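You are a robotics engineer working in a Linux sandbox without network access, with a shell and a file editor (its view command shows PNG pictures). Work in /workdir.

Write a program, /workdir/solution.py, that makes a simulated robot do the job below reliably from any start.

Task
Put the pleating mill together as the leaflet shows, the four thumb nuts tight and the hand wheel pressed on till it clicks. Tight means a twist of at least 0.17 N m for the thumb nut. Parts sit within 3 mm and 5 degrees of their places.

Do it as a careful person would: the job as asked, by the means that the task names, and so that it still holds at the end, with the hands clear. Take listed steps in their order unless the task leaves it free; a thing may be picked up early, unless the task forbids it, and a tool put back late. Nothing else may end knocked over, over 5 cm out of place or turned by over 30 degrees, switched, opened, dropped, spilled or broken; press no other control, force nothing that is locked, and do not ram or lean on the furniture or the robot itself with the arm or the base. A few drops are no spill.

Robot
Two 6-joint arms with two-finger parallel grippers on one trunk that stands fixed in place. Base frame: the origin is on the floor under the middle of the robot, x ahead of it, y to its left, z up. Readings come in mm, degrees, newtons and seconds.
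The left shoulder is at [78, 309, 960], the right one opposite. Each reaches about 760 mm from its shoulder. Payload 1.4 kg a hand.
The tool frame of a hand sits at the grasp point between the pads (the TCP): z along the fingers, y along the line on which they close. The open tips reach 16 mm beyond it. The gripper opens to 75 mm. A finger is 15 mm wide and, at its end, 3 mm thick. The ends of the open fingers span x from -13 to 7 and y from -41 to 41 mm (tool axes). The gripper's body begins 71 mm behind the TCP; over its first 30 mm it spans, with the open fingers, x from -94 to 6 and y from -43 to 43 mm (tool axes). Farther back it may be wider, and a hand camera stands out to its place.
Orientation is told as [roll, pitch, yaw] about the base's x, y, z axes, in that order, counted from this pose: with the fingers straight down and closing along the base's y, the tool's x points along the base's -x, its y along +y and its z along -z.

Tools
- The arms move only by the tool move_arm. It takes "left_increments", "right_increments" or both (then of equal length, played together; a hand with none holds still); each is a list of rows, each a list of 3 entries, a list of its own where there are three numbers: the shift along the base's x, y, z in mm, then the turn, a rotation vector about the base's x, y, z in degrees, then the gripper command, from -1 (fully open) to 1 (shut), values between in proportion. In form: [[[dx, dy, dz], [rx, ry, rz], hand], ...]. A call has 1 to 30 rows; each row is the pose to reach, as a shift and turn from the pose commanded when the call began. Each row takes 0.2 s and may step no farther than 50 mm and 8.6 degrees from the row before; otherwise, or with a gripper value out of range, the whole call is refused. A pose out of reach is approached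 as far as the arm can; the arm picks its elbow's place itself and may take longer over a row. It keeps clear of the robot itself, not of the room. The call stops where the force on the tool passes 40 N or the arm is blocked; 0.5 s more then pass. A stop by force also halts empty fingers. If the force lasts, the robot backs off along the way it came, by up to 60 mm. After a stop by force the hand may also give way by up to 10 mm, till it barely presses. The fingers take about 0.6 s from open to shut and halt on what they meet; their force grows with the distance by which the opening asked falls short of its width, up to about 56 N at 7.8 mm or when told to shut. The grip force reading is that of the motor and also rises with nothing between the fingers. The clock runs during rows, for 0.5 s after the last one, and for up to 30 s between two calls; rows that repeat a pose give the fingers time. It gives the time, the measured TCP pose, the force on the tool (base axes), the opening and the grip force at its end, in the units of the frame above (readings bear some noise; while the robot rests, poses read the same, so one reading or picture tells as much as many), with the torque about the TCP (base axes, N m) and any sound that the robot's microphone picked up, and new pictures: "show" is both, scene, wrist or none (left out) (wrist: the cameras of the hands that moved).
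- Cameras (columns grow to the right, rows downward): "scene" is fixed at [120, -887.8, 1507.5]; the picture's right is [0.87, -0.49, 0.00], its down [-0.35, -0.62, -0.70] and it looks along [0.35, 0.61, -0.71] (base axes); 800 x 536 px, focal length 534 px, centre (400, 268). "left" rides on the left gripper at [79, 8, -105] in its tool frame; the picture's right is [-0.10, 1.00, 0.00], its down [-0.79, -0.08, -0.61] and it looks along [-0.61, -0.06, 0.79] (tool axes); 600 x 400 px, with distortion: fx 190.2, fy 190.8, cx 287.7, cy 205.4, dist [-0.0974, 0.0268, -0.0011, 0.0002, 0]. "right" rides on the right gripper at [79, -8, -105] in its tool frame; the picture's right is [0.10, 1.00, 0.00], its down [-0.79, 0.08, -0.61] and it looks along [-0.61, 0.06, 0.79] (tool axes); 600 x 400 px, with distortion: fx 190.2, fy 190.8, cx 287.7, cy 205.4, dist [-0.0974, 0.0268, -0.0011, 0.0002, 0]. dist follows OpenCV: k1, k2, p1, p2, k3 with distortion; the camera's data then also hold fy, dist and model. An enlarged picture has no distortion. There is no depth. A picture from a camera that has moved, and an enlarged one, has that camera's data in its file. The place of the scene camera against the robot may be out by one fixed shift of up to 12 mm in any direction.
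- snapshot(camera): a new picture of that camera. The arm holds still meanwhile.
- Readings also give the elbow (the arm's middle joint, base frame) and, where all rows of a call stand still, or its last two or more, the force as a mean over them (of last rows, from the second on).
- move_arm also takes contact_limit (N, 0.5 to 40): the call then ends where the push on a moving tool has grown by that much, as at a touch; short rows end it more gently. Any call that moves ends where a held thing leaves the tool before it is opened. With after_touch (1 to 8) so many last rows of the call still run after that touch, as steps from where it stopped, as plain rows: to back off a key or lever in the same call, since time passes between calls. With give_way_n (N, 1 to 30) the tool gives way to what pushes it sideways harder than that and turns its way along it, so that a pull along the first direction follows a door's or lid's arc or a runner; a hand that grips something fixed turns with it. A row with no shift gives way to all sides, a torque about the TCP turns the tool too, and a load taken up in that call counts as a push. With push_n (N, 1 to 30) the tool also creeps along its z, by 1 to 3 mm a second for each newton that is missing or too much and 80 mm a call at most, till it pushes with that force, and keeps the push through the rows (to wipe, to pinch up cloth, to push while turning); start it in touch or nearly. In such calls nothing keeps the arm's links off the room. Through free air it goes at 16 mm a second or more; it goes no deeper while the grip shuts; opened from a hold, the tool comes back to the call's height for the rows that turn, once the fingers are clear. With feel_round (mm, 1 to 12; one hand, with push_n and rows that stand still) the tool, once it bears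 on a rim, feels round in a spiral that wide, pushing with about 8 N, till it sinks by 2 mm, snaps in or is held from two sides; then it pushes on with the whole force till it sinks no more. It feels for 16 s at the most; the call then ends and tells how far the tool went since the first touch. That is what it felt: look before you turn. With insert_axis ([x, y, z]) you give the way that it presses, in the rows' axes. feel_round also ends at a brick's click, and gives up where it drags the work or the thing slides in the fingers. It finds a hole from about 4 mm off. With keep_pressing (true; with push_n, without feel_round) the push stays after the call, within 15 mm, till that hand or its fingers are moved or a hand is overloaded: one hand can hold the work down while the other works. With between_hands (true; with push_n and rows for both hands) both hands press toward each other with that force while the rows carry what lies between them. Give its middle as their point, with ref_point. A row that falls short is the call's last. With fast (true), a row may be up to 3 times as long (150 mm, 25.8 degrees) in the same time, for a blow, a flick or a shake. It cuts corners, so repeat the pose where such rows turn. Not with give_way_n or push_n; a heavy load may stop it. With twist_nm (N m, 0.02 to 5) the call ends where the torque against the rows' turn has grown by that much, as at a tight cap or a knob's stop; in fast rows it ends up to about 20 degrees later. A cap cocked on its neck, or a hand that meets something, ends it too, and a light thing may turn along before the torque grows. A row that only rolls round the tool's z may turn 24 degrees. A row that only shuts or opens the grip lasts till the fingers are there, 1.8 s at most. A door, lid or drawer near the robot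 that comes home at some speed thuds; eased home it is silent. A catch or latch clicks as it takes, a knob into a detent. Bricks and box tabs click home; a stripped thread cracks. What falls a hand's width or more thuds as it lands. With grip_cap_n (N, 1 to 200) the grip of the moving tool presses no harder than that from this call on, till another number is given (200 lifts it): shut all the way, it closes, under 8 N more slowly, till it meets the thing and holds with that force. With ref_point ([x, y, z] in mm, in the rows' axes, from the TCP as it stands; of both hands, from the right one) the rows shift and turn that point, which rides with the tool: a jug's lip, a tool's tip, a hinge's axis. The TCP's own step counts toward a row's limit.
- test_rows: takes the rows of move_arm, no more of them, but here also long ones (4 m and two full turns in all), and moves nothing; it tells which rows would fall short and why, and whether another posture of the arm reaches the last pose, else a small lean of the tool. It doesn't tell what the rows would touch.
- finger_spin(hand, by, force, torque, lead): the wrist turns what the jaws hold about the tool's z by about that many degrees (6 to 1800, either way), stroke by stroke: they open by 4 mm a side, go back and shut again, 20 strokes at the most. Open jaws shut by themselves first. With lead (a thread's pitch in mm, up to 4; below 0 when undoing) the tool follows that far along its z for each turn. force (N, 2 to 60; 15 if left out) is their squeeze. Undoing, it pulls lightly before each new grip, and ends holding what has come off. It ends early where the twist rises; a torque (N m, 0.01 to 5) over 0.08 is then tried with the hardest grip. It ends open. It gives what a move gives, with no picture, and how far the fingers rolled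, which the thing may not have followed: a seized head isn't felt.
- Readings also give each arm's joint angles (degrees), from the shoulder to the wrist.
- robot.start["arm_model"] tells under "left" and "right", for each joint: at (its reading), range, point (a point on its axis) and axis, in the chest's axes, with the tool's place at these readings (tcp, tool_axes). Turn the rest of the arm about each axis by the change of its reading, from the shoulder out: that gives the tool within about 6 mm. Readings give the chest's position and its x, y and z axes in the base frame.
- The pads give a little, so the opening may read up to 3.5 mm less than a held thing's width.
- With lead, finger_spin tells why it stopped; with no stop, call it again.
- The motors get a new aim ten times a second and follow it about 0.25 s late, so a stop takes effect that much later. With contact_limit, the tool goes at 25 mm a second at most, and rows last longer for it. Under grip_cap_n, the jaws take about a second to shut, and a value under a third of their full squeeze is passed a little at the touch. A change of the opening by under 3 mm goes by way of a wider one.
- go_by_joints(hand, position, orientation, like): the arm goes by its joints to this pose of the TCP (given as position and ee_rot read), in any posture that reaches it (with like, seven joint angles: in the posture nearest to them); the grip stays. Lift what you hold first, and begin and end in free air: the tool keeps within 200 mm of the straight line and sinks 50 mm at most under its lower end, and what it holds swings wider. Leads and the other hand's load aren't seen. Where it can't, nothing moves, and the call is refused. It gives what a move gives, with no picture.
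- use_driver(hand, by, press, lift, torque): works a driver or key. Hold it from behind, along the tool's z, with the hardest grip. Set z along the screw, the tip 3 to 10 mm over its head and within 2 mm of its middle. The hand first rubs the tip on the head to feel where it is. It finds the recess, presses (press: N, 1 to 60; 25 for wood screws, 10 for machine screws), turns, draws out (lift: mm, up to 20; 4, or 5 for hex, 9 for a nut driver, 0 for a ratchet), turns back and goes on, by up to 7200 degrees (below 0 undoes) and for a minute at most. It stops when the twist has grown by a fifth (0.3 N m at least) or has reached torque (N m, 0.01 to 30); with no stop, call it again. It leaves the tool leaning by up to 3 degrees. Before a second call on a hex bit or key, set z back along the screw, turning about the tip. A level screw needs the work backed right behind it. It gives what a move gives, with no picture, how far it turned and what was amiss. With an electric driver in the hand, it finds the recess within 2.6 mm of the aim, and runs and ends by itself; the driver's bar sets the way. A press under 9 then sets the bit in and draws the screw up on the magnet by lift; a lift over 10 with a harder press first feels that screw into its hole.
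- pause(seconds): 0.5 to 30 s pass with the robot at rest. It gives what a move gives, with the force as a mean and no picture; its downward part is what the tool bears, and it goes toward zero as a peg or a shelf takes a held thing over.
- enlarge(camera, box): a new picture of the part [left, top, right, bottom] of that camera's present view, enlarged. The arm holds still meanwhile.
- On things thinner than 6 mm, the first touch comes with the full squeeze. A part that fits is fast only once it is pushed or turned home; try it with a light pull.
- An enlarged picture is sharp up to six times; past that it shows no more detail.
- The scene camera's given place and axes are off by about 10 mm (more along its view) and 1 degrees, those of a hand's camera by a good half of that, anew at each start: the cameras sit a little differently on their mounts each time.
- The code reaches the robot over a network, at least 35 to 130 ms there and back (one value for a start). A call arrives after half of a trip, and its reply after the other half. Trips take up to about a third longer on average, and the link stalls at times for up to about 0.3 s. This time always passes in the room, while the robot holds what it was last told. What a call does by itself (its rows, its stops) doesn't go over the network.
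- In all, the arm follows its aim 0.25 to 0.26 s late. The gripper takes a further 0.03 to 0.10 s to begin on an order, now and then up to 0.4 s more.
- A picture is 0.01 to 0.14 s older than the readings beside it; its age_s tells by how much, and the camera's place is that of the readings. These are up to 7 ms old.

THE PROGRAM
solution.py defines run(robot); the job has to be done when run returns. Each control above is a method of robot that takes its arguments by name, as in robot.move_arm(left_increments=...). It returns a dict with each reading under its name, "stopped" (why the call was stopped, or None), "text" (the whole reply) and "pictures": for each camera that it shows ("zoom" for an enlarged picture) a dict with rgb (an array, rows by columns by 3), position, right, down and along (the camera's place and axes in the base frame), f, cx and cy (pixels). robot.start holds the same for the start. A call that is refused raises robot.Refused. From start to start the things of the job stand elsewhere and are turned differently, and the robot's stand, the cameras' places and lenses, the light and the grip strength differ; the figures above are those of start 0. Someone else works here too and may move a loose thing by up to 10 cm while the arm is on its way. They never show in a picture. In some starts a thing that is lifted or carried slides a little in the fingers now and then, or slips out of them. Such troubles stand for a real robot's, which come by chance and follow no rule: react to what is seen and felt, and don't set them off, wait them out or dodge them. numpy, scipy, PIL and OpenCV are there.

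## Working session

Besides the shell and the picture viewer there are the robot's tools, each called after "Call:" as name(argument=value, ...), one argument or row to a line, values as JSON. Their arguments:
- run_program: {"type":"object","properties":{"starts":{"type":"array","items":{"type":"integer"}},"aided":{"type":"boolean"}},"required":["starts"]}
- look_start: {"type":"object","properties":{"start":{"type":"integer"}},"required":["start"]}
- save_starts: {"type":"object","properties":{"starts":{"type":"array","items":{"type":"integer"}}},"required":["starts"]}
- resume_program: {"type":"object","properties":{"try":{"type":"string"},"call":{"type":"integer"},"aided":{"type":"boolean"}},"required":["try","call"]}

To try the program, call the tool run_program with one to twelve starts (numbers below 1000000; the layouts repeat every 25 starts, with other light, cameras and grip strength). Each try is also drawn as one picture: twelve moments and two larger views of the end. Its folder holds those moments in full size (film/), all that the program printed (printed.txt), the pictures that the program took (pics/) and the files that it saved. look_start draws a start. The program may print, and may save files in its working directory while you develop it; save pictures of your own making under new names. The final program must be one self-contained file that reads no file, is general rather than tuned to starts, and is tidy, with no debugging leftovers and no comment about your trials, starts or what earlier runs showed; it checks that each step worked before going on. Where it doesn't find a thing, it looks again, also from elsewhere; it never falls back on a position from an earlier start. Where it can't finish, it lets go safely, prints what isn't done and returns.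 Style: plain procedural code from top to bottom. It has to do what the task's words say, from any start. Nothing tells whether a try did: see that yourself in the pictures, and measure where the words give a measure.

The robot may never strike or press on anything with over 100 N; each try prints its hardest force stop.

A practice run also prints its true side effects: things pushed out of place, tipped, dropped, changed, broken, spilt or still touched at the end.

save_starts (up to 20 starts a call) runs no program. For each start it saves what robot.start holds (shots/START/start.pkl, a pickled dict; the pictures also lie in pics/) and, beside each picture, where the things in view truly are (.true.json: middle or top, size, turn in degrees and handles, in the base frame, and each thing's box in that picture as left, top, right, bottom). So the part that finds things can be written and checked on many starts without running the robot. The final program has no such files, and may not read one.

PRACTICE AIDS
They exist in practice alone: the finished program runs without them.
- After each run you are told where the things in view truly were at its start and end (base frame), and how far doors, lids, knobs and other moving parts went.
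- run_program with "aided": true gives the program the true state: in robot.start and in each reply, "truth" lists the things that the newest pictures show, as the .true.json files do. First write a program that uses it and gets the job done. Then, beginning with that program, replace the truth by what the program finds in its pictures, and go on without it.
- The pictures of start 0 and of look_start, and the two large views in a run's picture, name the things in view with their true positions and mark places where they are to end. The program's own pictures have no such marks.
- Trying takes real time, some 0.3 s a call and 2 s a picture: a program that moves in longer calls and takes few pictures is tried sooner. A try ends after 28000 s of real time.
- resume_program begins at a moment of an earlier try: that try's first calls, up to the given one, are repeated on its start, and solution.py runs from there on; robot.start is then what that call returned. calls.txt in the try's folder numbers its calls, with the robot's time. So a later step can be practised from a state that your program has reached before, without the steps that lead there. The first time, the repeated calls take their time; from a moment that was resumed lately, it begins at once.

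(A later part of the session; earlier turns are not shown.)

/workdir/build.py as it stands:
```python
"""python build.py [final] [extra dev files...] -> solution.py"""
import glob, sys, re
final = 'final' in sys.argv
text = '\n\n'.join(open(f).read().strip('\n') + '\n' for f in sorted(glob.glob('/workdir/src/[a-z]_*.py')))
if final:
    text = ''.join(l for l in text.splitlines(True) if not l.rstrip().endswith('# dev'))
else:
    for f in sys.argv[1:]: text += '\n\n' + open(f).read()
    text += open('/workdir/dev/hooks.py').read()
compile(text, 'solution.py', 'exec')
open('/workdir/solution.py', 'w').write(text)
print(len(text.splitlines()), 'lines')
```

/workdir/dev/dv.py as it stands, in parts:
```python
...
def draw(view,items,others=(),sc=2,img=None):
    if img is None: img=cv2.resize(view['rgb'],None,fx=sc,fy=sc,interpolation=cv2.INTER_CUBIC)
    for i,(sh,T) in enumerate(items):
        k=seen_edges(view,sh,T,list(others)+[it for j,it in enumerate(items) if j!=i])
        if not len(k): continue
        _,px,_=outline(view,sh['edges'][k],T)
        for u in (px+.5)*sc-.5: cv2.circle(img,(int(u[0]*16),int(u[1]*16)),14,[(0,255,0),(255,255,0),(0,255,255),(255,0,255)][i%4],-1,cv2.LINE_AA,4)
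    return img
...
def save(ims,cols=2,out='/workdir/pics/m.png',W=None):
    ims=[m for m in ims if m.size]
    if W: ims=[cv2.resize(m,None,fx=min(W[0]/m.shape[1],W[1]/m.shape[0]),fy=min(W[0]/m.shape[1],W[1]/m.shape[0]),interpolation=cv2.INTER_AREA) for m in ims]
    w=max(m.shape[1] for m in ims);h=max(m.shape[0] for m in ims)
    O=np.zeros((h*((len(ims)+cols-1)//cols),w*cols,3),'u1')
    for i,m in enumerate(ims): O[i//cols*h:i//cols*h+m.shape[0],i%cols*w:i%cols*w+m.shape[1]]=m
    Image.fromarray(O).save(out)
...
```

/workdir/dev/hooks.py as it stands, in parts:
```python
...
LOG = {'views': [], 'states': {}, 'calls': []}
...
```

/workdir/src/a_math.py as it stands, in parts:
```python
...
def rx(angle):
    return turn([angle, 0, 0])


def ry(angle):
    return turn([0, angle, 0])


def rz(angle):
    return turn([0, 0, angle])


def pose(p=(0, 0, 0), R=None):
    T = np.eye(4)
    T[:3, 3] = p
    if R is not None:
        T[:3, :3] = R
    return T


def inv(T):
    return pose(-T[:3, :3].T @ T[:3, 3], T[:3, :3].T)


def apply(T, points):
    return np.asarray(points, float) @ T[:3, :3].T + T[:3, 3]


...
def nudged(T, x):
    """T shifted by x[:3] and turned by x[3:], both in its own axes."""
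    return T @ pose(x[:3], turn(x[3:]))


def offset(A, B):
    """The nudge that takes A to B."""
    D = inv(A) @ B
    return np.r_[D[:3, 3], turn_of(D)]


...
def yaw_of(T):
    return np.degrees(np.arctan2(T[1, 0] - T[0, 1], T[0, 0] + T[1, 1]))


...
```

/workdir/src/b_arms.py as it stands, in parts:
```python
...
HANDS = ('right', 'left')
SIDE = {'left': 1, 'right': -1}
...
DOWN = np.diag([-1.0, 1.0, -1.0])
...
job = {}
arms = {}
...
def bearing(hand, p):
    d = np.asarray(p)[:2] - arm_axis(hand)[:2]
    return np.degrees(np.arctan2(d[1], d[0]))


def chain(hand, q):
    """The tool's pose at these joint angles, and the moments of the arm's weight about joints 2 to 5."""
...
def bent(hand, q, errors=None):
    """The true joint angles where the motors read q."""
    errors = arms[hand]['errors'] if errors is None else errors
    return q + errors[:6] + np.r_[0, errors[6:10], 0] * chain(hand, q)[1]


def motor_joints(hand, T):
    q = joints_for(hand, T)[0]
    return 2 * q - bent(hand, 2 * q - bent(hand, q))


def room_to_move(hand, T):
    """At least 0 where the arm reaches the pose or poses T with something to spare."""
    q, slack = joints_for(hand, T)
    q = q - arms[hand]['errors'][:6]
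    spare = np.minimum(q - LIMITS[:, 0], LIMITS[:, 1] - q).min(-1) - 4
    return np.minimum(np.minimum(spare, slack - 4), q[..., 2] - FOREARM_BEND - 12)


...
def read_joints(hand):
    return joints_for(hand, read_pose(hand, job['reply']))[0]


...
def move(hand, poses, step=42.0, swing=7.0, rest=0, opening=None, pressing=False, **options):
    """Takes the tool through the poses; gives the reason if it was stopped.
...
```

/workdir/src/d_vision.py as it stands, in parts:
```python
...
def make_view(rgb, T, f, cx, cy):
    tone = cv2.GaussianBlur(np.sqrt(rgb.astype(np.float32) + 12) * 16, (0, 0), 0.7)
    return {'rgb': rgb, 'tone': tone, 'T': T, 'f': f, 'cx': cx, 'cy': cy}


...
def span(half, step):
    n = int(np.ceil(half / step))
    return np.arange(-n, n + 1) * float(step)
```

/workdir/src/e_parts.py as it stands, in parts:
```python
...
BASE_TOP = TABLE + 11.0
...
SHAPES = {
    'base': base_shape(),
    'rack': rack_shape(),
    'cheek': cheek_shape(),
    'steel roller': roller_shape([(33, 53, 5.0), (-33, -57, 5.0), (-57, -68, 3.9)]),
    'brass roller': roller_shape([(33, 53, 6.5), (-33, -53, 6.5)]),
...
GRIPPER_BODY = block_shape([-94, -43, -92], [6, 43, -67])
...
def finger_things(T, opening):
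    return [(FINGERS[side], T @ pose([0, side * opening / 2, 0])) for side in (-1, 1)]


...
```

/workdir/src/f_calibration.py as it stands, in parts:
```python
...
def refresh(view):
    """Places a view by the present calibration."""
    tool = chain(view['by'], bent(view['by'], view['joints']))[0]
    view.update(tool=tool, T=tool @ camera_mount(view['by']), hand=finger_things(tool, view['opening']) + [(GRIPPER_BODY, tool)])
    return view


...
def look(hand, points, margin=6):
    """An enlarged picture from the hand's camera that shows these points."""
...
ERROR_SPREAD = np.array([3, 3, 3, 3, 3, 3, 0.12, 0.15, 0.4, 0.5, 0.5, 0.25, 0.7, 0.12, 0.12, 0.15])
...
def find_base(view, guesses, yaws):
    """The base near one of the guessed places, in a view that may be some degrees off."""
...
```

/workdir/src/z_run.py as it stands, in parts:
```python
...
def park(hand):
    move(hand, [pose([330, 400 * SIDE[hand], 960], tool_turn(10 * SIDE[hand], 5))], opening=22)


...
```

Call:
run_program(
  starts=[1],
  aided=true,
)

```text
start 1: the program ran to its end; ended at 70 s after 41 calls; force stops 0; side effects: none; picture: runs/009_start1/film.png
truly, at the start (base frame, mm): steel roller middle [614.0, -340.0, 743.0], turned 14.0 degrees; brass roller middle [669.0, -325.0, 745.0], turned 9.0 degrees; slotted cheek middle [578.0, 142.0, 749.0], turned -101.0 degrees; pressure bar middle [653.0, -207.0, 726.0], turned -144.0 degrees; side guide middle [477.0, -11.0, 728.0], turned -95.0 degrees; slotted cheek middle [370.0, -134.0, 749.0], turned 102.0 degrees; pressure bar middle [552.0, -43.0, 726.0], turned 108.0 degrees; side guide middle [435.0, 48.0, 728.0], turned 134.0 degrees; feed block middle [657.0, 24.0, 738.0], turned -115.0 degrees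; catch tray middle [535.0, -470.0, 731.0], turned -92.0 degrees; top plate middle [447.0, -583.0, 732.0], turned -103.0 degrees; die spring middle [532.0, 62.0, 730.0], turned -128.0 degrees; die spring middle [497.0, 224.0, 730.0], turned -172.0 degrees; die spring middle [341.0, -240.0, 730.0], turned -82.0 degrees; die spring middle [332.0, -77.0, 730.0], turned 60.0 degrees; hand wheel middle [550.0, -342.0, 747.0], turned 120.0 degrees
truly, at the end (base frame, mm): steel roller middle [614.0, -340.0, 743.0], turned 14.0 degrees; brass roller middle [669.0, -325.0, 745.0], turned 9.0 degrees; slotted cheek middle [578.0, 142.0, 749.0], turned -101.0 degrees; pressure bar middle [653.0, -207.0, 726.0], turned -144.0 degrees; side guide middle [477.0, -11.0, 728.0], turned -95.0 degrees; slotted cheek middle [370.0, -134.0, 749.0], turned 102.0 degrees; pressure bar middle [552.0, -43.0, 726.0], turned 108.0 degrees; side guide middle [435.0, 48.0, 728.0], turned 134.0 degrees; feed block middle [657.0, 24.0, 738.0], turned -115.0 degrees; catch tray middle [535.0, -470.0, 731.0], turned -92.0 degrees; top plate middle [447.0, -583.0, 732.0], turned -103.0 degrees; die spring middle [532.0, 62.0, 730.0], turned -128.0 degrees; die spring middle [497.0, 224.0, 730.0], turned -172.0 degrees; die spring middle [341.0, -240.0, 730.0], turned -82.0 degrees; die spring middle [332.0, -77.0, 730.0], turned 60.0 degrees; hand wheel middle [550.0, -342.0, 747.0], turned 120.0 degrees
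wall 127 cpu 19 views 21
```

```bash
cd /workdir && cat runs/009_start1/say.txt
```

```text
   3 c3 v2 mount left [-2.25  2.67 -0.76  0.03  0.02  0.03] 0.88
   6 c6 v4 mount right [-2.2  -1.5   4.75 -0.07  0.18  1.04] 0.91
   6 c7 v5 base [ 519.97 -166.83  738.11] [ 1.88 -3.59 -1.12] 0.68
   9 c9 v6 sighting right 0.69 [ 0.98 -0.09 -0.71  0.36  0.19 -0.09]
  12 c11 v7 sighting right 0.65 [10.55  2.04  8.67  0.6  -1.59 -0.11]
  16 c13 v8 sighting right 0.63 [-0.56  2.52  4.59 -0.1  -0.24 -0.14]
  22 c15 v9 sighting right 0.66 [-0.26 -0.42  1.07 -0.45 -0.67 -0.35]
  25 c17 v10 sighting right 0.61 [-6.11  2.56 -4.61  0.05  0.88  0.18]
  29 c18 v10 survey 2.89 [ 14.27 -10.86   1.69   1.62   3.71  -1.51]
  30 c20 v11 survey 28.55 [15.21 -7.01  0.74  1.42  3.92 -2.33]
  33 c22 v12 survey 28.07 [17.64  3.53  3.01 -1.27  4.48 -0.56]
  35 c24 v13 survey 3.43 [12.39  5.28  4.6  -1.99  4.02 -1.51]
  40 c28 v15 sighting left 0.64 [ 17.63 -11.61   9.73  -1.25  -1.4   -0.63]
  46 c30 v16 sighting left 0.61 [-1.44  0.03  1.46 -0.26 -0.04  0.01]
  52 c32 v17 sighting left 0.62 [-0.35  1.09 -3.36 -0.03  0.51  0.13]
  57 c34 v18 sighting left 0.61 [-0.39 -1.09 -0.05  0.09  0.09 -0.13]
  62 c36 v19 sighting left 0.58 [-0.34  1.09  0.03 -0.38  0.22  0.01]
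  66 c37 v19 survey 25.09 [10.81 -3.79 -1.63 -0.22  1.97  0.79]
  68 c39 v20 survey 3.06 [ 7.82  0.15  3.06 -0.31  1.88  0.58]
  70 c41 v21 mill [ 493.36 -187.47  731.  ] -0.81 [-0.92 -0.3   1.7   3.53  0.11 -1.28  0.12 -0.34  0.34  0.03 -1.74 -1.23  5.37 -0.21  0.17  0.97] [ 0.54  0.24  0.62  1.19 -0.23  0.05 -0.01 -0.04  0.1  -0.03 -1.4   2.31 -0.17  0.08  0.03  0.12] [4.79 1.48 3.14 1.2  2.57 0.72]
```

```bash
cd /workdir && cat > /tmp/a.py <<'E'
exec(open('dev/dv.py').read())
L=pickle.load(open('runs/009_start1/log.pkl','rb'))
for v in L['views']: print(v['n'],v['by'],v['joints'],v['joints']-v['read'])
print(L['job']['misses'][:-35].reshape(-1,6))
for c in L['calls'][7:12]: print(c[0],c[3][:700] if c[3] else None)
E
python /tmp/a.py
```

```text
0 left [44.56 17.92 82.1  79.83 90.14 44.47] [-0.   -0.01  0.01 -0.01  0.    0.01]
1 left [-19.78   8.52 100.12  66.45  89.16  -9.74] [ 0.13 -0.13  0.07  0.05  0.12  0.14]
2 right [24.33  4.71 92.62 82.46 89.77 24.54] [ 0.01  0.    0.02 -0.02 -0.    0.02]
3 right [25.76 25.02 71.03 74.28 92.85 17.61] [-0.07 -0.04  0.14 -0.05  0.04 -0.06]
4 right [25.77 25.02 71.03 74.28 92.85 17.61] [-0.07 -0.04  0.14 -0.05  0.04 -0.06]
5 right [ 16.86   3.02 115.19  37.8   91.04   1.3 ] [-0.05  0.11  0.01 -0.03  0.03 -0.08]
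6 right [16.15 53.16 46.38 80.78 89.99  0.88] [-0.06 -0.07  0.29  0.01 -0.01 -0.14]
7 right [ 43.51  -3.6  138.92  17.26 119.82 -45.16] [-0.27  0.03  0.03 -0.23 -0.12 -0.37]
8 right [-11.14  -2.71 136.77  18.05  61.12  46.57] [ 0.16  0.01  0.03 -0.17  0.13  0.17]
9 right [-3.42 28.49 81.56 63.85 69.15 44.34] [ 0.05 -0.06  0.03 -0.03  0.02  0.09]
10 right [25.21 26.95 69.   83.83 89.92 25.12] [-0.03  0.01  0.07 -0.03  0.02 -0.12]
11 right [20.87 27.19 71.25 58.81 98.41 18.94] [-0.03  0.03  0.14 -0.16 -0.02 -0.08]
12 right [-19.35  28.85  69.29  59.32  82.45 -17.38] [-0.15 -0.01  0.17 -0.16 -0.01 -0.07]
13 right [-24.27  27.11  69.49  83.65  89.89 -24.32] [-0.02  0.08 -0.06  0.05  0.03 -0.07]
14 left [48.97 54.84 36.46 64.43 90.39  0.8 ] [-0.01  0.27 -0.57  0.33 -0.07 -0.  ]
15 left [ 64.59  33.81  91.99  21.62 114.23 -56.28] [-0.02  0.07 -0.23  0.21  0.05  0.17]
16 left [32.79 34.7  87.91 24.55 66.48 57.35] [ 0.01  0.05 -0.05  0.06 -0.1   0.02]
17 left [49.08 29.9  89.82 23.99 90.18  1.16] [ 0.01  0.07 -0.21  0.14 -0.03  0.05]
18 left [33.85 59.62 33.85 66.21 68.04 53.42] [ 0.04  0.18 -0.31  0.19 -0.05  0.02]
19 left [20.82 29.51 67.29 60.86 98.34 19.18] [ 0.06  0.14 -0.3   0.21  0.06  0.14]
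20 left [17.05 22.13 76.15 81.9  89.97 17.  ] [ 0.04  0.11 -0.15  0.13 -0.    0.08]
[[-1.69 -0.15 -6.31 -0.87  1.5   0.83]
 [ 2.17 -0.8   0.23  0.67  0.41 -0.05]
 [15.39  1.61  3.34  3.02 -7.87 -0.4 ]
 [-0.87 -0.73  2.18  0.08  0.49  0.51]
 [ 0.25 -3.19  1.6  -0.08 -0.05 -0.9 ]
 [-4.13  2.29 -6.51  0.55  2.45  1.25]
 [ 0.55 -0.28  0.36 -0.3  -0.15 -0.99]
 [ 0.18  0.17  2.36 -0.35 -0.05 -0.42]
 [ 0.22  1.05 -2.21 -1.28  0.76  0.75]
 [-0.9  -1.55 -0.13  0.71  0.27 -0.69]
 [-0.08  1.1  -0.23 -1.72  1.12  0.13]]
move_arm t: 8.9
left_position: [329.5, 402.7, 956.2]
left_ee_rot: [0.0, -5.0, 10.0]
left_force: [-0.7, -0.8, 0.0]
left_wrist_torque: [0.02, 0.01, 0.01]
left_grip_width: 22.4
left_grasp_force: 0.1
left_joint angles: [-19.9, 8.6, 0.0, 100.1, 66.4, 89.1, -9.8]
left_elbow: [114.3, 319.6, 1221.8]
right_position: [381.7, -204.2, 923.9]
right_ee_rot: [-0.4, -24.1, 15.4]
right_force: [1.9, 0.6, 0.2]
right_wrist_torque: [-0.03, 0.03, -0.05]
right_grip_width: 74.9
right_grasp_force: 0.0
right_joint angles: [16.9, 2.9, 0.0, 115.2, 37.9, 91.0, 1.3]
right_elbow: [96.1, -292.9, 1223.7]
right joints allow a turn about the tool's z of: [120.0, -120.0]
chest position: [-0.1, -0.0, 959.9]
chest axes: [[1.0, 0.0, 0.0],
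enlarge 2.29 times; it has an f, cx and cy of its own
move_arm t: 11.6
left_position: [329.5, 402.8, 956.3]
left_ee_rot: [0.0, -5.0, 10.0]
left_force: [-0.8, -0.2, -0.5]
left_wrist_torque: [0.01, 0.04, -0.01]
left_grip_width: 22.4
left_grasp_force: 0.2
left_joint angles: [-19.9, 8.6, 0.0, 100.1, 66.4, 89.1, -9.8]
left_elbow: [114.3, 319.6, 1221.8]
right_position: [480.9, -176.8, 897.3]
right_ee_rot: [0.0, 0.1, 15.2]
right_force: [-10.6, -3.1, -3.3]
right_wrist_torque: [0.03, -0.04, 0.01]
right_grip_width: 74.9
right_grasp_force: 0.1
right_joint angles: [16.2, 53.3, 0.0, 46.0, 80.8, 90.0, 1.0]
right_elbow: [282.9, -234.1, 1117.1]
right joints allow a turn about the tool's z of: [120.0, -120.0]
chest position: [-0.1, -0.0, 959.9]
chest axes: [[1.0, 0.0, 0
enlarge 2.00 times; it has an f, cx and cy of its own
move_arm t: 15.9
left_position: [329.6, 402.8, 956.3]
left_ee_rot: [0.0, -5.0, 10.0]
left_force: [-0.9, -0.2, -0.5]
left_wrist_torque: [0.04, 0.02, 0.02]
left_grip_width: 22.4
left_grasp_force: 0.0
left_joint angles: [-19.9, 8.6, 0.0, 100.1, 66.4, 89.1, -9.8]
left_elbow: [114.3, 319.6, 1221.8]
right_position: [340.6, -183.3, 897.2]
right_ee_rot: [-39.6, -0.7, 81.4]
right_force: [1.8, 2.6, 0.2]
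right_wrist_torque: [0.0, 0.01, -0.06]
right_grip_width: 74.9
right_grasp_force: 0.0
right_joint angles: [43.8, -3.7, 0.0, 138.9, 17.4, 120.0, -44.8]
right_elbow: [62.8, -299.3, 1222.2]
right joints allow a turn about the tool's z of: [170.0, -70.0]
chest position: [-0.1, -0.0, 959.9]
chest axes: [[1.0, 0.0, 0.
```

```bash
cd /workdir && python - <<'E'
s=open('src/b_arms.py').read()
s=s.replace("""    return 2 * q - bent(hand, 2 * q - bent(hand, q))
""","""    guess = 2 * q - bent(hand, q)
    return guess + q - bent(hand, guess)
""")
open('src/b_arms.py','w').write(s)
E
cat >> dev/dv.py <<'E'
def load_run(d):
    """returns LOG with views holding pictures; installs arms/job"""
    L=pickle.load(open(d+'/log.pkl','rb'))
    if 'arms' in L: arms.update(L['arms']); job.update(L['job'])
    else:
        a,j=pickle.loads(L['states'][max(L['states'])][1]); arms.update(a); job.update(j)
    L['files']=sorted(glob.glob(d+'/pics/*_zoom.png'),key=lambda f:int(f.split('/')[-1].split('_')[0]))[-len(L['views']):]
    return L
def get_view(L,n,fresh=False):
    m=L['views'][n]; v=dict(m); v.update(make_view(np.array(Image.open(L['files'][n]).convert('RGB')),m['T'],m['f'],m['cx'],m['cy']))
    if fresh: return refresh(v)
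    v['hand']=finger_things(v['tool'],v['opening'])+[(GRIPPER_BODY,v['tool'])]
    return v
E
cat > /tmp/a.py <<'E'
exec(open('dev/dv.py').read())
L=load_run('runs/009_start1')
ims=[]
for k,n in enumerate(range(4,10)):
    v=get_view(L,n); T=v['T']@job['sightings'][k][2]
    ims.append(draw(v,[(SHAPES['base'],T)],sc=1))
    print(chain('right',v['joints'])[1])
save(ims,3)
E
python /tmp/a.py; cat dev/kinfit2.py | head -80
```

```text
[ 0.    8.76  5.24  0.24 -0.02  0.  ]
[ 0.    5.91  5.47  0.59 -0.01  0.  ]
[ 0.   11.68  5.02 -0.01  0.    0.  ]
[ 0.    4.41  4.93  0.63 -0.21  0.  ]
[0.   4.61 5.   0.65 0.2  0.  ]
[0.   9.13 5.16 0.15 0.17 0.  ]
exec(open('kinfit.py').read().split("for h in ('right','left'):")[0])
def fkg(h,q,E):
    s=lib0.SIDE[h]
    T=nudged(pose([60,300.*s,960]),E[0])@pose(R=rz(-s*q[0]))
    T=nudged(T@pose([20,0,0]),E[1])@pose(R=ry(q[1]))
    T=nudged(T@pose([0,0,264]),E[2])@pose(R=ry(q[2]-90))
    T=nudged(T@pose([245,0,60]),E[3])@pose(R=ry(q[3]-90))
    T=nudged(T@pose([0,0,-74]),E[4])@pose(R=rx(s*(q[4]-90)))
    T=nudged(T,E[5])@pose(R=rz(s*q[5])@lib0.DOWN)
    return T@pose([44,0,166.3])
Z=np.zeros((6,6))
D={}
for h in ('right','left'):
    D[h]=[]
    for l,T in zip(L,F):
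        if l['cam']!=h: continue
        v=picview(l['pic']); q=lib0.joints(l['r'],h)
        D[h].append([q,inv(v['T'])@T,torques(h,q),v['T']])
    cm=inv(fkg(h,D[h][0][0],Z))@D[h][0][3]; cm=nudged(cm,np.mean([offset(cm,inv(fkg(h,d[0],Z))@d[3]) for d in D[h]],0)); print(cm)
    for d in D[h]:
        Tt=d[3]@inv(cm); d[0]=lib0.ik(h,Tt[:3,3],Tt[:3,:3])[0]; d[3]=cm
def res(x):
    out=[]; B=pose(x[:3],turn(x[3:6]))
    for k,h in enumerate(D):
        y=x[7+k*54:7+(k+1)*54]
        for q,TB,tq,cm in D[h]:
            TB=pose(TB[:3,3]*(1+x[6]/100),TB[:3,:3])
            e=offset(B,fkg(h,q+y[6:12]+y[12:18]*tq,y[18:].reshape(6,6))@nudged(cm,y[:6])@TB); out.append(e*[1,1,1,3,3,3])
    return np.r_[np.ravel(out)/.4,(x-x0)/sp]
x0=np.r_[560,-180,730,np.zeros(112)]
for name,sc,sag,lin,ang in (('scale',3,1e-4,1e-4,1e-4),('scale+sag',3,.5,1e-4,1e-4),('scale+sag+lin',3,.5,2,1e-4),('scale+sag+ang',3,.5,1e-4,1),('all',3,.5,2,1)):
    a=np.r_[[5]*3,[.7]*3,[3]*6,[sag]*6,np.tile([lin]*3+[ang]*3,6)]
    sp=np.r_[50,50,.01,.01,.01,10,sc,a,a]
    r=least_squares(res,x0,x_scale=sp,method='lm'); x=r.x; e=r.fun[:-115].reshape(-1,6)/[1,1,1,3,3,3]*.4
    print(name,e.std(0),'B',x[:7])
    for k in (0,1):
        y=x[7+k*54:7+(k+1)*54]; print('  cam',y[:6],'off',y[6:12],'sag',y[12:18])
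        if name=='all': print(y[18:].reshape(6,6))
```

View /workdir/pics/m.png

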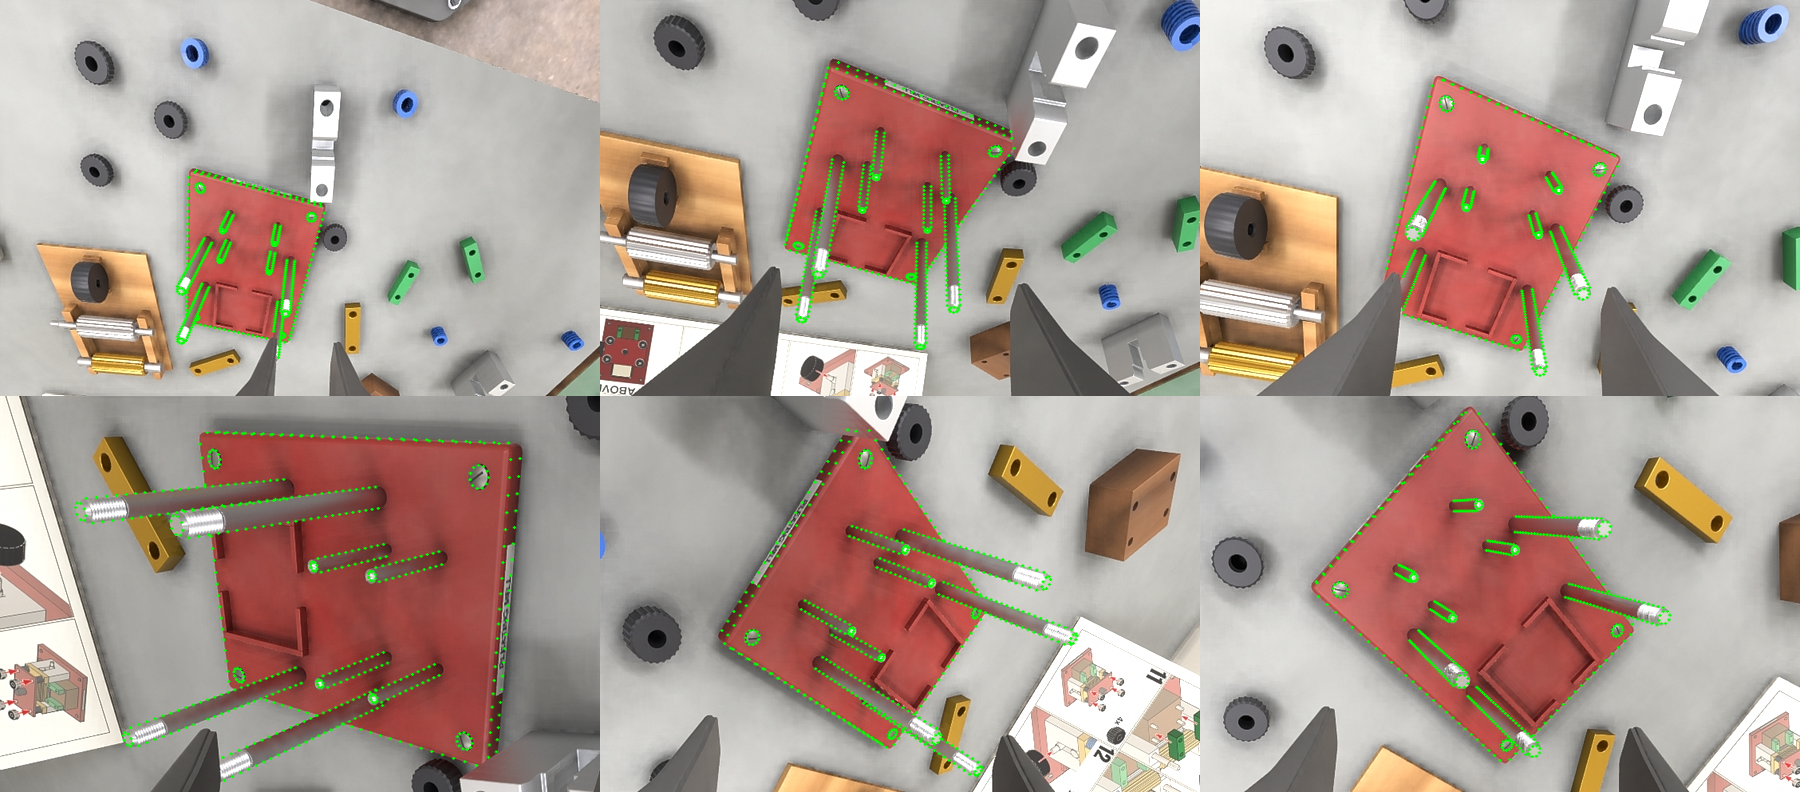

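```bash
cd /workdir && cat > dev/x_calib.py <<'E'
_survey = run
def run(robot):
    _survey(robot)
    rng = np.random.default_rng(1)
    job['extra'] = []
    for hand, n in (('right', 26), ('left', 8)):
        target = job['mill'][:3, 3]
        k = tries = 0
        while k < n and tries < 20000:
            tries += 1
            small = k % 3 != 0
            tilt = rng.uniform(-9, 9) if small else rng.uniform(8, 42)
            side = rng.uniform(-6, 6) if k % 2 else rng.uniform(-25, 25)
            R = rz(bearing(hand, target)) @ rx(side) @ ry(-tilt) @ rz(rng.uniform(-60, 60)) @ DOWN
            T = pose(target - R @ (arms[hand]['mount'][:3, 3] + ry(-rng.uniform(14, 30)) @ [0, 0, rng.uniform(280, 350)]), R)
            if room_to_move(hand, T) < 3 or T[2, 3] < 895: continue
            k += 1
            before = read_joints(hand)
            move(hand, [T], opening=75, rest=1)
            view = look(hand, apply(job['mill'], SHAPES['base']['corners']), 10)
            B, share = find_base(view, [job['mill'][:3, 3]], yaw_of(job['mill']) + span(3, 3))
            job['extra'].append((hand, view['joints'], inv(view['T']) @ B, share, before, motor_joints(hand, T)))
        park(hand)
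E
python build.py dev/x_calib.py
```

```text
1010 lines
```

Call:
run_program(
  starts=[1,4,7,10],
  aided=true,
)

```text
start 1: the program ran to its end; ended at 154 s after 97 calls; force stops 0; side effects: none; picture: runs/010_start1/film.png
truly, at the start (base frame, mm): steel roller middle [614.0, -340.0, 743.0], turned 14.0 degrees; brass roller middle [669.0, -325.0, 745.0], turned 9.0 degrees; slotted cheek middle [578.0, 142.0, 749.0], turned -101.0 degrees; pressure bar middle [653.0, -207.0, 726.0], turned -144.0 degrees; side guide middle [477.0, -11.0, 728.0], turned -95.0 degrees; slotted cheek middle [370.0, -134.0, 749.0], turned 102.0 degrees; pressure bar middle [552.0, -43.0, 726.0], turned 108.0 degrees; side guide middle [435.0, 48.0, 728.0], turned 134.0 degrees; feed block middle [657.0, 24.0, 738.0], turned -115.0 degrees; catch tray middle [535.0, -470.0, 731.0], turned -92.0 degrees; top plate middle [447.0, -583.0, 732.0], turned -103.0 degrees; die spring middle [532.0, 62.0, 730.0], turned -128.0 degrees; die spring middle [497.0, 224.0, 730.0], turned -172.0 degrees; die spring middle [341.0, -240.0, 730.0], turned -82.0 degrees; die spring middle [332.0, -77.0, 730.0], turned 60.0 degrees; hand wheel middle [550.0, -342.0, 747.0], turned 120.0 degrees
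truly, at the end (base frame, mm): steel roller middle [614.0, -340.0, 743.0], turned 14.0 degrees; brass roller middle [669.0, -325.0, 745.0], turned 9.0 degrees; slotted cheek middle [578.0, 142.0, 749.0], turned -101.0 degrees; pressure bar middle [653.0, -207.0, 726.0], turned -144.0 degrees; side guide middle [477.0, -11.0, 728.0], turned -95.0 degrees; slotted cheek middle [370.0, -134.0, 749.0], turned 102.0 degrees; pressure bar middle [552.0, -43.0, 726.0], turned 108.0 degrees; side guide middle [435.0, 48.0, 728.0], turned 134.0 degrees; feed block middle [657.0, 24.0, 738.0], turned -115.0 degrees; catch tray middle [535.0, -470.0, 731.0], turned -92.0 degrees; top plate middle [447.0, -583.0, 732.0], turned -103.0 degrees; die spring middle [532.0, 62.0, 730.0], turned -128.0 degrees; die spring middle [497.0, 224.0, 730.0], turned -172.0 degrees; die spring middle [341.0, -240.0, 730.0], turned -82.0 degrees; die spring middle [332.0, -77.0, 730.0], turned 60.0 degrees; hand wheel middle [550.0, -342.0, 747.0], turned 120.0 degrees
wall 208 cpu 30 views 48

start 4: the program ran to its end; ended at 163 s after 111 calls; force stops 0; side effects: none; picture: runs/010_start4/film.png
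truly, at the start (base frame, mm): steel roller middle [559.0, -219.0, 743.0], turned 6.0 degrees; brass roller middle [616.0, -211.0, 745.0], turned 1.0 degrees; slotted cheek middle [430.0, 259.0, 749.0], turned -82.0 degrees; pressure bar middle [433.0, 182.0, 726.0], turned 129.0 degrees; side guide middle [487.0, 322.0, 728.0], turned -118.0 degrees; slotted cheek middle [360.0, 14.0, 749.0], turned 106.0 degrees; pressure bar middle [610.0, 137.0, 726.0], turned 160.0 degrees; side guide middle [536.0, 205.0, 728.0], turned 15.0 degrees; feed block middle [596.0, 384.0, 738.0], turned 58.0 degrees; catch tray middle [644.0, -71.0, 731.0], turned 102.0 degrees; top plate middle [397.0, -276.0, 732.0], turned -177.0 degrees; die spring middle [436.0, 413.0, 730.0], turned -149.0 degrees; die spring middle [473.0, -93.0, 730.0], turned 159.0 degrees; die spring middle [708.0, 136.0, 730.0], turned -22.0 degrees; die spring middle [603.0, 205.0, 730.0], turned 70.0 degrees; hand wheel middle [496.0, -212.0, 747.0], turned 112.0 degrees
truly, at the end (base frame, mm): steel roller middle [559.0, -219.0, 743.0], turned 6.0 degrees; brass roller middle [616.0, -211.0, 745.0], turned 1.0 degrees; slotted cheek middle [430.0, 259.0, 749.0], turned -82.0 degrees; pressure bar middle [433.0, 182.0, 726.0], turned 129.0 degrees; side guide middle [487.0, 322.0, 728.0], turned -118.0 degrees; slotted cheek middle [360.0, 14.0, 749.0], turned 106.0 degrees; pressure bar middle [610.0, 137.0, 726.0], turned 160.0 degrees; side guide middle [536.0, 205.0, 728.0], turned 15.0 degrees; feed block middle [596.0, 384.0, 738.0], turned 58.0 degrees; catch tray middle [644.0, -71.0, 731.0], turned 102.0 degrees; top plate middle [397.0, -276.0, 732.0], turned -177.0 degrees; die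 spring middle [436.0, 413.0, 730.0], turned -149.0 degrees; die spring middle [473.0, -93.0, 730.0], turned 159.0 degrees; die spring middle [708.0, 136.0, 730.0], turned -22.0 degrees; die spring middle [603.0, 205.0, 730.0], turned 70.0 degrees; hand wheel middle [496.0, -212.0, 747.0], turned 112.0 degrees
wall 229 cpu 30 views 55

start 7: the program ran to its end; ended at 168 s after 111 calls; force stops 0; side effects: none; picture: runs/010_start7/film.png
truly, at the start (base frame, mm): steel roller middle [552.0, -288.0, 743.0], turned -12.0 degrees; brass roller middle [608.0, -298.0, 745.0], turned -17.0 degrees; slotted cheek middle [605.0, -54.0, 749.0], turned -9.0 degrees; pressure bar middle [692.0, 8.0, 726.0], turned -156.0 degrees; side guide middle [362.0, 163.0, 728.0], turned -15.0 degrees; slotted cheek middle [457.0, 212.0, 749.0], turned -153.0 degrees; pressure bar middle [672.0, -146.0, 726.0], turned -125.0 degrees; side guide middle [656.0, 173.0, 728.0], turned -105.0 degrees; feed block middle [627.0, 280.0, 738.0], turned 32.0 degrees; catch tray middle [381.0, -361.0, 731.0], turned 89.0 degrees; top plate middle [600.0, -473.0, 732.0], turned 96.0 degrees; die spring middle [400.0, 234.0, 730.0], turned 161.0 degrees; die spring middle [344.0, -187.0, 730.0], turned -9.0 degrees; die spring middle [513.0, 107.0, 730.0], turned -133.0 degrees; die spring middle [571.0, 156.0, 730.0], turned 100.0 degrees; hand wheel middle [494.0, -262.0, 747.0], turned 94.0 degrees
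truly, at the end (base frame, mm): steel roller middle [552.0, -288.0, 743.0], turned -12.0 degrees; brass roller middle [608.0, -298.0, 745.0], turned -17.0 degrees; slotted cheek middle [605.0, -54.0, 749.0], turned -9.0 degrees; pressure bar middle [692.0, 8.0, 726.0], turned -156.0 degrees; side guide middle [362.0, 163.0, 728.0], turned -15.0 degrees; slotted cheek middle [457.0, 212.0, 749.0], turned -153.0 degrees; pressure bar middle [672.0, -146.0, 726.0], turned -125.0 degrees; side guide middle [656.0, 173.0, 728.0], turned -105.0 degrees; feed block middle [627.0, 280.0, 738.0], turned 32.0 degrees; catch tray middle [381.0, -361.0, 731.0], turned 89.0 degrees; top plate middle [600.0, -473.0, 732.0], turned 96.0 degrees; die spring middle [400.0, 234.0, 730.0], turned 161.0 degrees; die spring middle [344.0, -187.0, 730.0], turned -9.0 degrees; die spring middle [513.0, 107.0, 730.0], turned -133.0 degrees; die spring middle [571.0, 156.0, 730.0], turned 100.0 degrees; hand wheel middle [494.0, -262.0, 747.0], turned 94.0 degrees
wall 226 cpu 29 views 55

start 10: the program ran to its end; ended at 170 s after 111 calls; force stops 0; side effects: none; picture: runs/010_start10/film.png
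truly, at the start (base frame, mm): steel roller middle [449.0, -244.0, 743.0], turned 7.0 degrees; brass roller middle [506.0, -234.0, 745.0], turned 2.0 degrees; slotted cheek middle [403.0, 16.0, 749.0], turned -71.0 degrees; pressure bar middle [663.0, 86.0, 726.0], turned 177.0 degrees; side guide middle [453.0, 110.0, 728.0], turned -164.0 degrees; slotted cheek middle [380.0, 146.0, 749.0], turned 167.0 degrees; pressure bar middle [465.0, 284.0, 726.0], turned -59.0 degrees; side guide middle [432.0, 215.0, 728.0], turned 145.0 degrees; feed block middle [664.0, 174.0, 738.0], turned -104.0 degrees; catch tray middle [673.0, -155.0, 731.0], turned 5.0 degrees; top plate middle [542.0, -418.0, 732.0], turned 110.0 degrees; die spring middle [542.0, 106.0, 730.0], turned -64.0 degrees; die spring middle [566.0, 183.0, 730.0], turned -19.0 degrees; die spring middle [378.0, -127.0, 730.0], turned 169.0 degrees; die spring middle [353.0, 72.0, 730.0], turned 123.0 degrees; hand wheel middle [386.0, -239.0, 747.0], turned 114.0 degrees
truly, at the end (base frame, mm): steel roller middle [449.0, -244.0, 743.0], turned 7.0 degrees; brass roller middle [506.0, -234.0, 745.0], turned 2.0 degrees; slotted cheek middle [403.0, 16.0, 749.0], turned -71.0 degrees; pressure bar middle [663.0, 86.0, 726.0], turned 177.0 degrees; side guide middle [453.0, 110.0, 728.0], turned -164.0 degrees; slotted cheek middle [380.0, 146.0, 749.0], turned 167.0 degrees; pressure bar middle [465.0, 284.0, 726.0], turned -59.0 degrees; side guide middle [432.0, 215.0, 728.0], turned 145.0 degrees; feed block middle [664.0, 174.0, 738.0], turned -104.0 degrees; catch tray middle [673.0, -155.0, 731.0], turned 5.0 degrees; top plate middle [542.0, -418.0, 732.0], turned 110.0 degrees; die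 spring middle [542.0, 106.0, 730.0], turned -64.0 degrees; die spring middle [566.0, 183.0, 730.0], turned -19.0 degrees; die spring middle [378.0, -127.0, 730.0], turned 169.0 degrees; die spring middle [353.0, 72.0, 730.0], turned 123.0 degrees; hand wheel middle [386.0, -239.0, 747.0], turned 114.0 degrees
wall 229 cpu 31 views 55
```

```bash
cd /workdir && cat > dev/t_kin3.py <<'E'
exec(open('dev/dv.py').read())
def fit(D,hand,mill,me,mode,verbose=False):
    def model(q,x):
        T,m=chain(hand,q+x[:6])
        R=T[:3,:3]; first=rz(-SIDE[hand]*q[0]); link=first@ry(q[1]+q[2]+q[3]+x[1]+x[2]+x[3]-180)
        lever=0.8*x[22]*R[:,0]/100
        m=m+np.r_[0,0,0,np.cross(lever,[0,0,-1])@first[:,1],np.cross(lever,[0,0,-1])@(SIDE[hand]*link[:,0]),0]
        m[5]=np.cross(R[:,0],[0,0,-1])@(-SIDE[hand]*R[:,2])
        w=np.exp(x[23])*.02
        e=x[:6]+np.r_[0,x[6:10],0]*m+np.r_[0,0,0,x[19:22]]*np.tanh(m/[1,1,1,w,w,w*5])
        return chain(hand,q+e)[0]@nudged(np.eye(4),x[10:16])@arms[hand]['mount'],m
    def res(x):
        M=pose([x[16],x[17],BASE_TOP],rz(x[18]))
        return np.r_[np.ravel([offset(M,model(d[1],x)[0]@d[2])/[.5,.5,.5,.14,.14,.14] for d in D]),(x-x0)/sp]
    x0=np.r_[np.zeros(10),me,mill[:2,3],yaw_of(mill),np.zeros(5)]
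    sp=np.r_[ERROR_SPREAD,100,100,20,([1e-4]*5 if mode==0 else [1,1,1,20,1])]
    r=least_squares(res,x0,x_scale=sp,loss='soft_l1',f_scale=2.5,max_nfev=40); x=r.x
    e=r.fun[:-24].reshape(-1,6)*[.5,.5,.5,.14,.14,.14]
    print(hand,mode,len(D),'rms',np.sqrt((e**2).mean(0)),'off',x[:6],'sag',x[6:10],'cam',x[10:16]-me,'bl',x[19:])
    if verbose:
        for d,ee in zip(D,e): print('    ',model(d[1],x)[1][3:],ee)
for s in (1,4,7,10):
    L=load_run(f'runs/010_start{s}'); print(s,job['mill'][:3,3])
    for hand in HANDS:
        D=[d for d in job['sightings'] if d[0]==hand]+[d for d in job['extra'] if d[0]==hand and d[3]>.45]
        for mode in (0,1): fit(D,hand,job['mill'],arms[hand]['mount error'],mode,verbose=(s==1 and mode==1 and hand=='right'))
    tr=np.array([d[1]-d[5] for d in job['extra']]); print('track',tr.mean(0),tr.std(0))
E
python dev/t_kin3.py; cat runs/010_start4/say.txt
```

```text
1 [ 492.85 -187.01  731.  ]
right 0 32 rms [1.92 0.77 1.13 0.12 0.14 0.12] off [-0.06 -0.7   0.74  3.43  0.02 -1.28] sag [ 0.06 -0.04  0.65  0.59] cam [ 0.01  0.09  1.38 -0.01  0.12 -0.03] bl [ 0.  0.  0. -0. -0.]
right 1 32 rms [1.86 0.76 1.14 0.12 0.14 0.11] off [-0.34 -0.54  0.81  3.36  0.02 -1.3 ] sag [ 0.05 -0.07  0.57  0.65] cam [-0.02  0.1   1.2  -0.01  0.07 -0.03] bl [  0.1   -0.03   0.06 -10.03   0.16]
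     [ 0.23 -0.05  0.02] [ 0.03  0.3  -0.29 -0.07 -0.02  0.06]
     [ 0.66 -0.01  0.01] [ 0.35 -0.55  0.36  0.05  0.11 -0.08]
     [ 0.07  0.   -0.  ] [10.26  2.22  5.96  0.51 -0.71 -0.14]
     [ 0.71 -0.16  0.64] [-0.05  0.65  0.98  0.11  0.02  0.08]
     [ 0.71  0.16 -0.64] [-0.31 -0.57  0.14 -0.09  0.15 -0.07]
     [ 0.24  0.12 -0.34] [-0.64  1.54 -0.15  0.05  0.02  0.2 ]
     [ 0.85 -0.   -0.28] [-0.3   0.58  0.4  -0.09  0.05  0.09]
     [ 0.09 -0.02  0.08] [-0.38 -0.54 -0.19 -0.06 -0.01  0.05]
     [ 0.1  -0.08  0.21] [ 0.12 -0.52 -0.16 -0.04 -0.02  0.  ]
     [ 0.32 -0.01 -0.17] [-0.08 -0.86 -0.08  0.    0.02 -0.12]
     [ 0.09 -0.17  0.25] [ 1.48  0.39  1.35 -0.18 -0.01  0.07]
     [0.15 0.06 0.04] [ 0.17 -0.49  0.12  0.05 -0.03 -0.08]
     [0.49 0.12 0.24] [-0.02 -0.61  0.26  0.08  0.09 -0.15]
     [0.18 0.07 0.06] [-0.79  0.78 -0.56  0.01  0.03  0.07]
     [ 0.1  -0.17  0.24] [-0.08  0.14  0.22 -0.19  0.02  0.08]
     [0.51 0.04 0.27] [ 0.25 -1.24  0.62  0.06  0.03 -0.2 ]
     [ 0.19 -0.05  0.14] [-0.36  0.41 -0.43  0.    0.01  0.11]
     [-0.    0.01 -0.07] [-0.11 -0.19 -0.67  0.06 -0.03 -0.14]
     [ 0.46  0.01 -0.06] [-0.48  0.98 -0.05 -0.    0.02  0.17]
     [0.19 0.1  0.04] [-0.28 -0.73 -0.82  0.05  0.05 -0.12]
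     [ 0.26 -0.04  0.19] [-0.09  0.22 -0.26  0.02 -0.05  0.05]
     [0.6  0.02 0.08] [ 0.39 -0.5   0.08  0.12  0.05 -0.14]
     [ 0.3   0.08 -0.1 ] [ 0.36 -0.45 -0.12  0.17 -0.02 -0.09]
     [ 0.22 -0.03 -0.12] [-0.5   1.23  0.14 -0.06 -0.    0.15]
     [ 0.41  0.02 -0.23] [ 0.18  0.29  0.12  0.09 -0.04  0.05]
     [0.22 0.   0.14] [-0.32 -0.06  0.11 -0.01  0.    0.08]
     [ 0.06 -0.17  0.28] [ 0.03 -0.62 -0.28 -0.16  0.02  0.03]
     [ 0.59 -0.02 -0.24] [ 0.1  -0.53 -0.01  0.03  0.06 -0.05]
     [-0.07 -0.1   0.17] [-0.07  0.18 -0.13  0.02  0.01  0.17]
     [0.09 0.   0.02] [ 0.63 -0.45 -0.5   0.09  0.17 -0.16]
     [ 0.58  0.16 -0.51] [ 0.27 -0.25  0.01  0.02  0.08 -0.06]
     [ 0.16  0.1  -0.05] [-0.4   0.88 -0.41  0.07  0.03  0.08]
left 0 6 rms [0.18 0.36 0.54 0.13 0.08 0.1 ] off [ 0.06 -0.45  1.16  1.12 -0.31 -0.12] sag [ 0.02 -0.04 -0.06 -0.01] cam [ 0.92 -0.28  0.62  0.02 -0.    0.07] bl [ 0. -0.  0.  0. -0.]
left 1 6 rms [0.17 0.37 0.52 0.11 0.07 0.06] off [ 0.05 -0.48  1.05  1.08 -0.31 -0.11] sag [ 0.03 -0.03 -0.01  0.01] cam [ 0.89 -0.3   0.53  0.03 -0.06  0.07] bl [ 0.12 -0.03  0.16 -0.35  0.19]
track [-0.09  0.04  0.02 -0.01 -0.05 -0.09] [0.18 0.49 0.84 0.49 0.23 0.28]
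4 [496.78  12.   731.  ]
right 0 32 rms [2.79 1.51 2.39 0.2  0.37 0.13] off [-0.09  0.07  1.73  3.68  0.35 -2.56] sag [ 0.04 -0.36  0.52  0.19] cam [ 0.58 -0.05  1.52  0.17  0.03  0.01] bl [-0.  0.  0.  0. -0.]
right 1 32 rms [2.77 1.48 2.38 0.21 0.37 0.12] off [-0.2  -0.01  1.76  3.74  0.34 -2.52] sag [ 0.05 -0.37  0.57 -0.55] cam [ 0.61 -0.07  1.67  0.17  0.01  0.02] bl [-0.03  0.13  0.08  0.89  0.58]
left 0 13 rms [0.35 0.41 0.39 0.1  0.07 0.09] off [ 0.09 -0.29  0.37  0.54 -0.56 -5.97] sag [ 0.05 -0.06  0.41  0.55] cam [ 1.22 -0.28  0.29 -0.02  0.14  0.07] bl [ 0.  0.  0. -0.  0.]
left 1 13 rms [0.32 0.4  0.39 0.1  0.07 0.07] off [-0.45 -0.42  0.42  0.42 -0.57 -5.98] sag [ 0.05 -0.05  0.44  0.17] cam [ 1.07 -0.29  0.41 -0.03  0.08  0.08] bl [  0.14   0.07   0.08 -10.02   0.27]
track [ 0.05 -0.   -0.02  0.09  0.14  0.01] [0.16 0.61 1.54 0.78 0.3  0.29]
7 [500.11 -73.96 731.  ]
right 0 32 rms [0.49 0.78 0.43 0.12 0.07 0.14] off [ 0.07 -0.92  0.85  0.01  0.15 -2.04] sag [ 0.06 -0.05  0.47  0.05] cam [ 1.36 -0.03 -0.01 -0.02  0.14  0.02] bl [ 0.  0.  0.  0. -0.]
right 1 32 rms [0.46 0.68 0.44 0.12 0.07 0.14] off [-0.35 -0.89  0.96 -0.01  0.15 -2.  ] sag [ 0.06 -0.07  0.43 -0.42] cam [ 1.49 -0.03 -0.08 -0.02  0.15  0.01] bl [ 0.03  0.09  0.04  6.66 -0.66]
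left 0 13 rms [0.65 0.65 0.58 0.11 0.06 0.1 ] off [-0.1   0.18  1.33  2.43  0.52  2.45] sag [ 0.02 -0.19  0.2   0.47] cam [ 0.95 -0.16  0.18 -0.05  0.13  0.03] bl [ 0.  0.  0. -0.  0.]
left 1 13 rms [0.64 0.62 0.57 0.1  0.05 0.09] off [-0.5   0.11  1.37  2.22  0.51  2.41] sag [ 0.02 -0.19  0.22 -0.02] cam [ 1.01 -0.16  0.29 -0.06  0.13  0.03] bl [ 0.24  0.08  0.05  4.12 -0.7 ]
track [ 0.08 -0.17  0.28 -0.13  0.05  0.06] [0.14 0.34 0.73 0.43 0.23 0.23]
10 [504.02 -93.09 731.  ]
right 0 32 rms [0.51 0.78 0.6  0.11 0.09 0.12] off [-0.09 -0.42  0.29  1.79  2.13  1.24] sag [ 0.05  0.01  0.45 -0.05] cam [ 0.33  0.51  0.37  0.06  0.16 -0.08] bl [ 0.  0.  0.  0. -0.]
right 1 32 rms [0.4  0.77 0.61 0.12 0.08 0.12] off [-0.42 -0.32  0.38  1.78  2.14  1.28] sag [ 0.04 -0.02  0.38 -0.44] cam [ 0.4   0.49  0.29  0.07  0.14 -0.08] bl [0.09 0.05 0.07 4.91 0.37]
left 0 13 rms [0.86 0.91 0.96 0.11 0.09 0.19] off [ 0.08  0.28 -0.21 -1.42 -0.14  0.71] sag [ 0.02 -0.01  0.31 -0.35] cam [ 1.23 -0.86 -0.25 -0.11  0.25  0.13] bl [-0. -0.  0.  0. -0.]
left 1 13 rms [0.89 0.87 1.04 0.12 0.1  0.18] off [ 0.55  0.47 -0.41 -1.11 -0.13  0.64] sag [ 0.01 -0.01  0.3  -0.22] cam [ 0.81 -0.43 -0.2  -0.04  0.16  0.1 ] bl [-0.14 -0.12  0.03  9.12 -0.68]
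track [-0.05  0.17 -0.34  0.17 -0.03 -0.04] [0.25 0.53 1.03 0.66 0.21 0.29]
   1 c3 v2 mount left [-4.58 -3.1  -1.72  0.06 -0.01 -0.38] 0.87
   3 c6 v4 mount right [-0.01  5.21  2.11  0.48  0.12  0.17] 0.87
   3 c7 v5 base [527.26  32.   746.88] [ 2.27 -3.27 -2.44] 0.66
   7 c9 v6 sighting right 0.61 [-6.89  5.9   1.41  0.79  0.45  0.29]
  11 c11 v7 sighting right 0.63 [18.3   4.91 14.15  0.88 -2.24 -0.24]
  15 c13 v8 sighting right 0.60 [-3.29 -2.86 -7.12 -0.77  0.87  0.26]
  18 c15 v9 sighting right 0.59 [ 0.54  4.34  9.49  1.04 -0.59 -0.08]
  24 c17 v10 sighting right 0.57 [-0.01 -2.3  -0.5  -0.31  0.22 -0.32]
  27 c18 v10 survey 2.95 [-0.6  -0.07  0.6   0.1  -0.01  0.32]
  28 c20 v11 survey 28.61 [ 0.74  0.64  0.44  0.28 -0.03 -0.37]
  31 c22 v12 survey 28.14 [ 3.05 -3.01  0.48  0.01  0.2   0.11]
  32 c24 v13 survey 3.49 [-0.84  5.52 -1.39 -0.34  0.21 -0.17]
  36 c28 v15 sighting left 0.64 [16.17  4.11  3.53 -2.1   0.18  5.54]
  41 c30 v16 sighting left 0.66 [ 0.17 -2.16  2.34  0.34  0.28 -0.71]
  45 c32 v17 sighting left 0.59 [ 1.04 -0.85  3.07 -0.15 -0.51 -0.19]
  49 c34 v18 sighting left 0.62 [-1.13 -1.16  1.04 -0.47 -0.02 -0.07]
  56 c36 v19 sighting left 0.59 [ 0.39  0.83 -0.7  -0.21  0.41 -0.03]
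  59 c37 v19 survey 24.57 [-0.82  0.75 -1.9   0.26  0.11  0.17]
  61 c39 v20 survey 2.54 [ 3.31 -1.12 -0.84 -0.21  0.25  0.16]
  63 c41 v21 mill [496.78  12.   731.  ] -1.36 [-0.67 -1.12  1.67  3.7   0.65 -1.98  0.18 -0.31  0.4  -0.17  0.44  4.72  3.1   0.51  0.09  0.28] [ 1.15  0.14  0.16  0.67 -0.52 -5.71  0.02 -0.08  0.27  0.02 -3.72 -3.38 -1.27  0.1   0.1  -0.3 ] [5.61 2.92 3.74 1.49 2.19 0.9 ]
```

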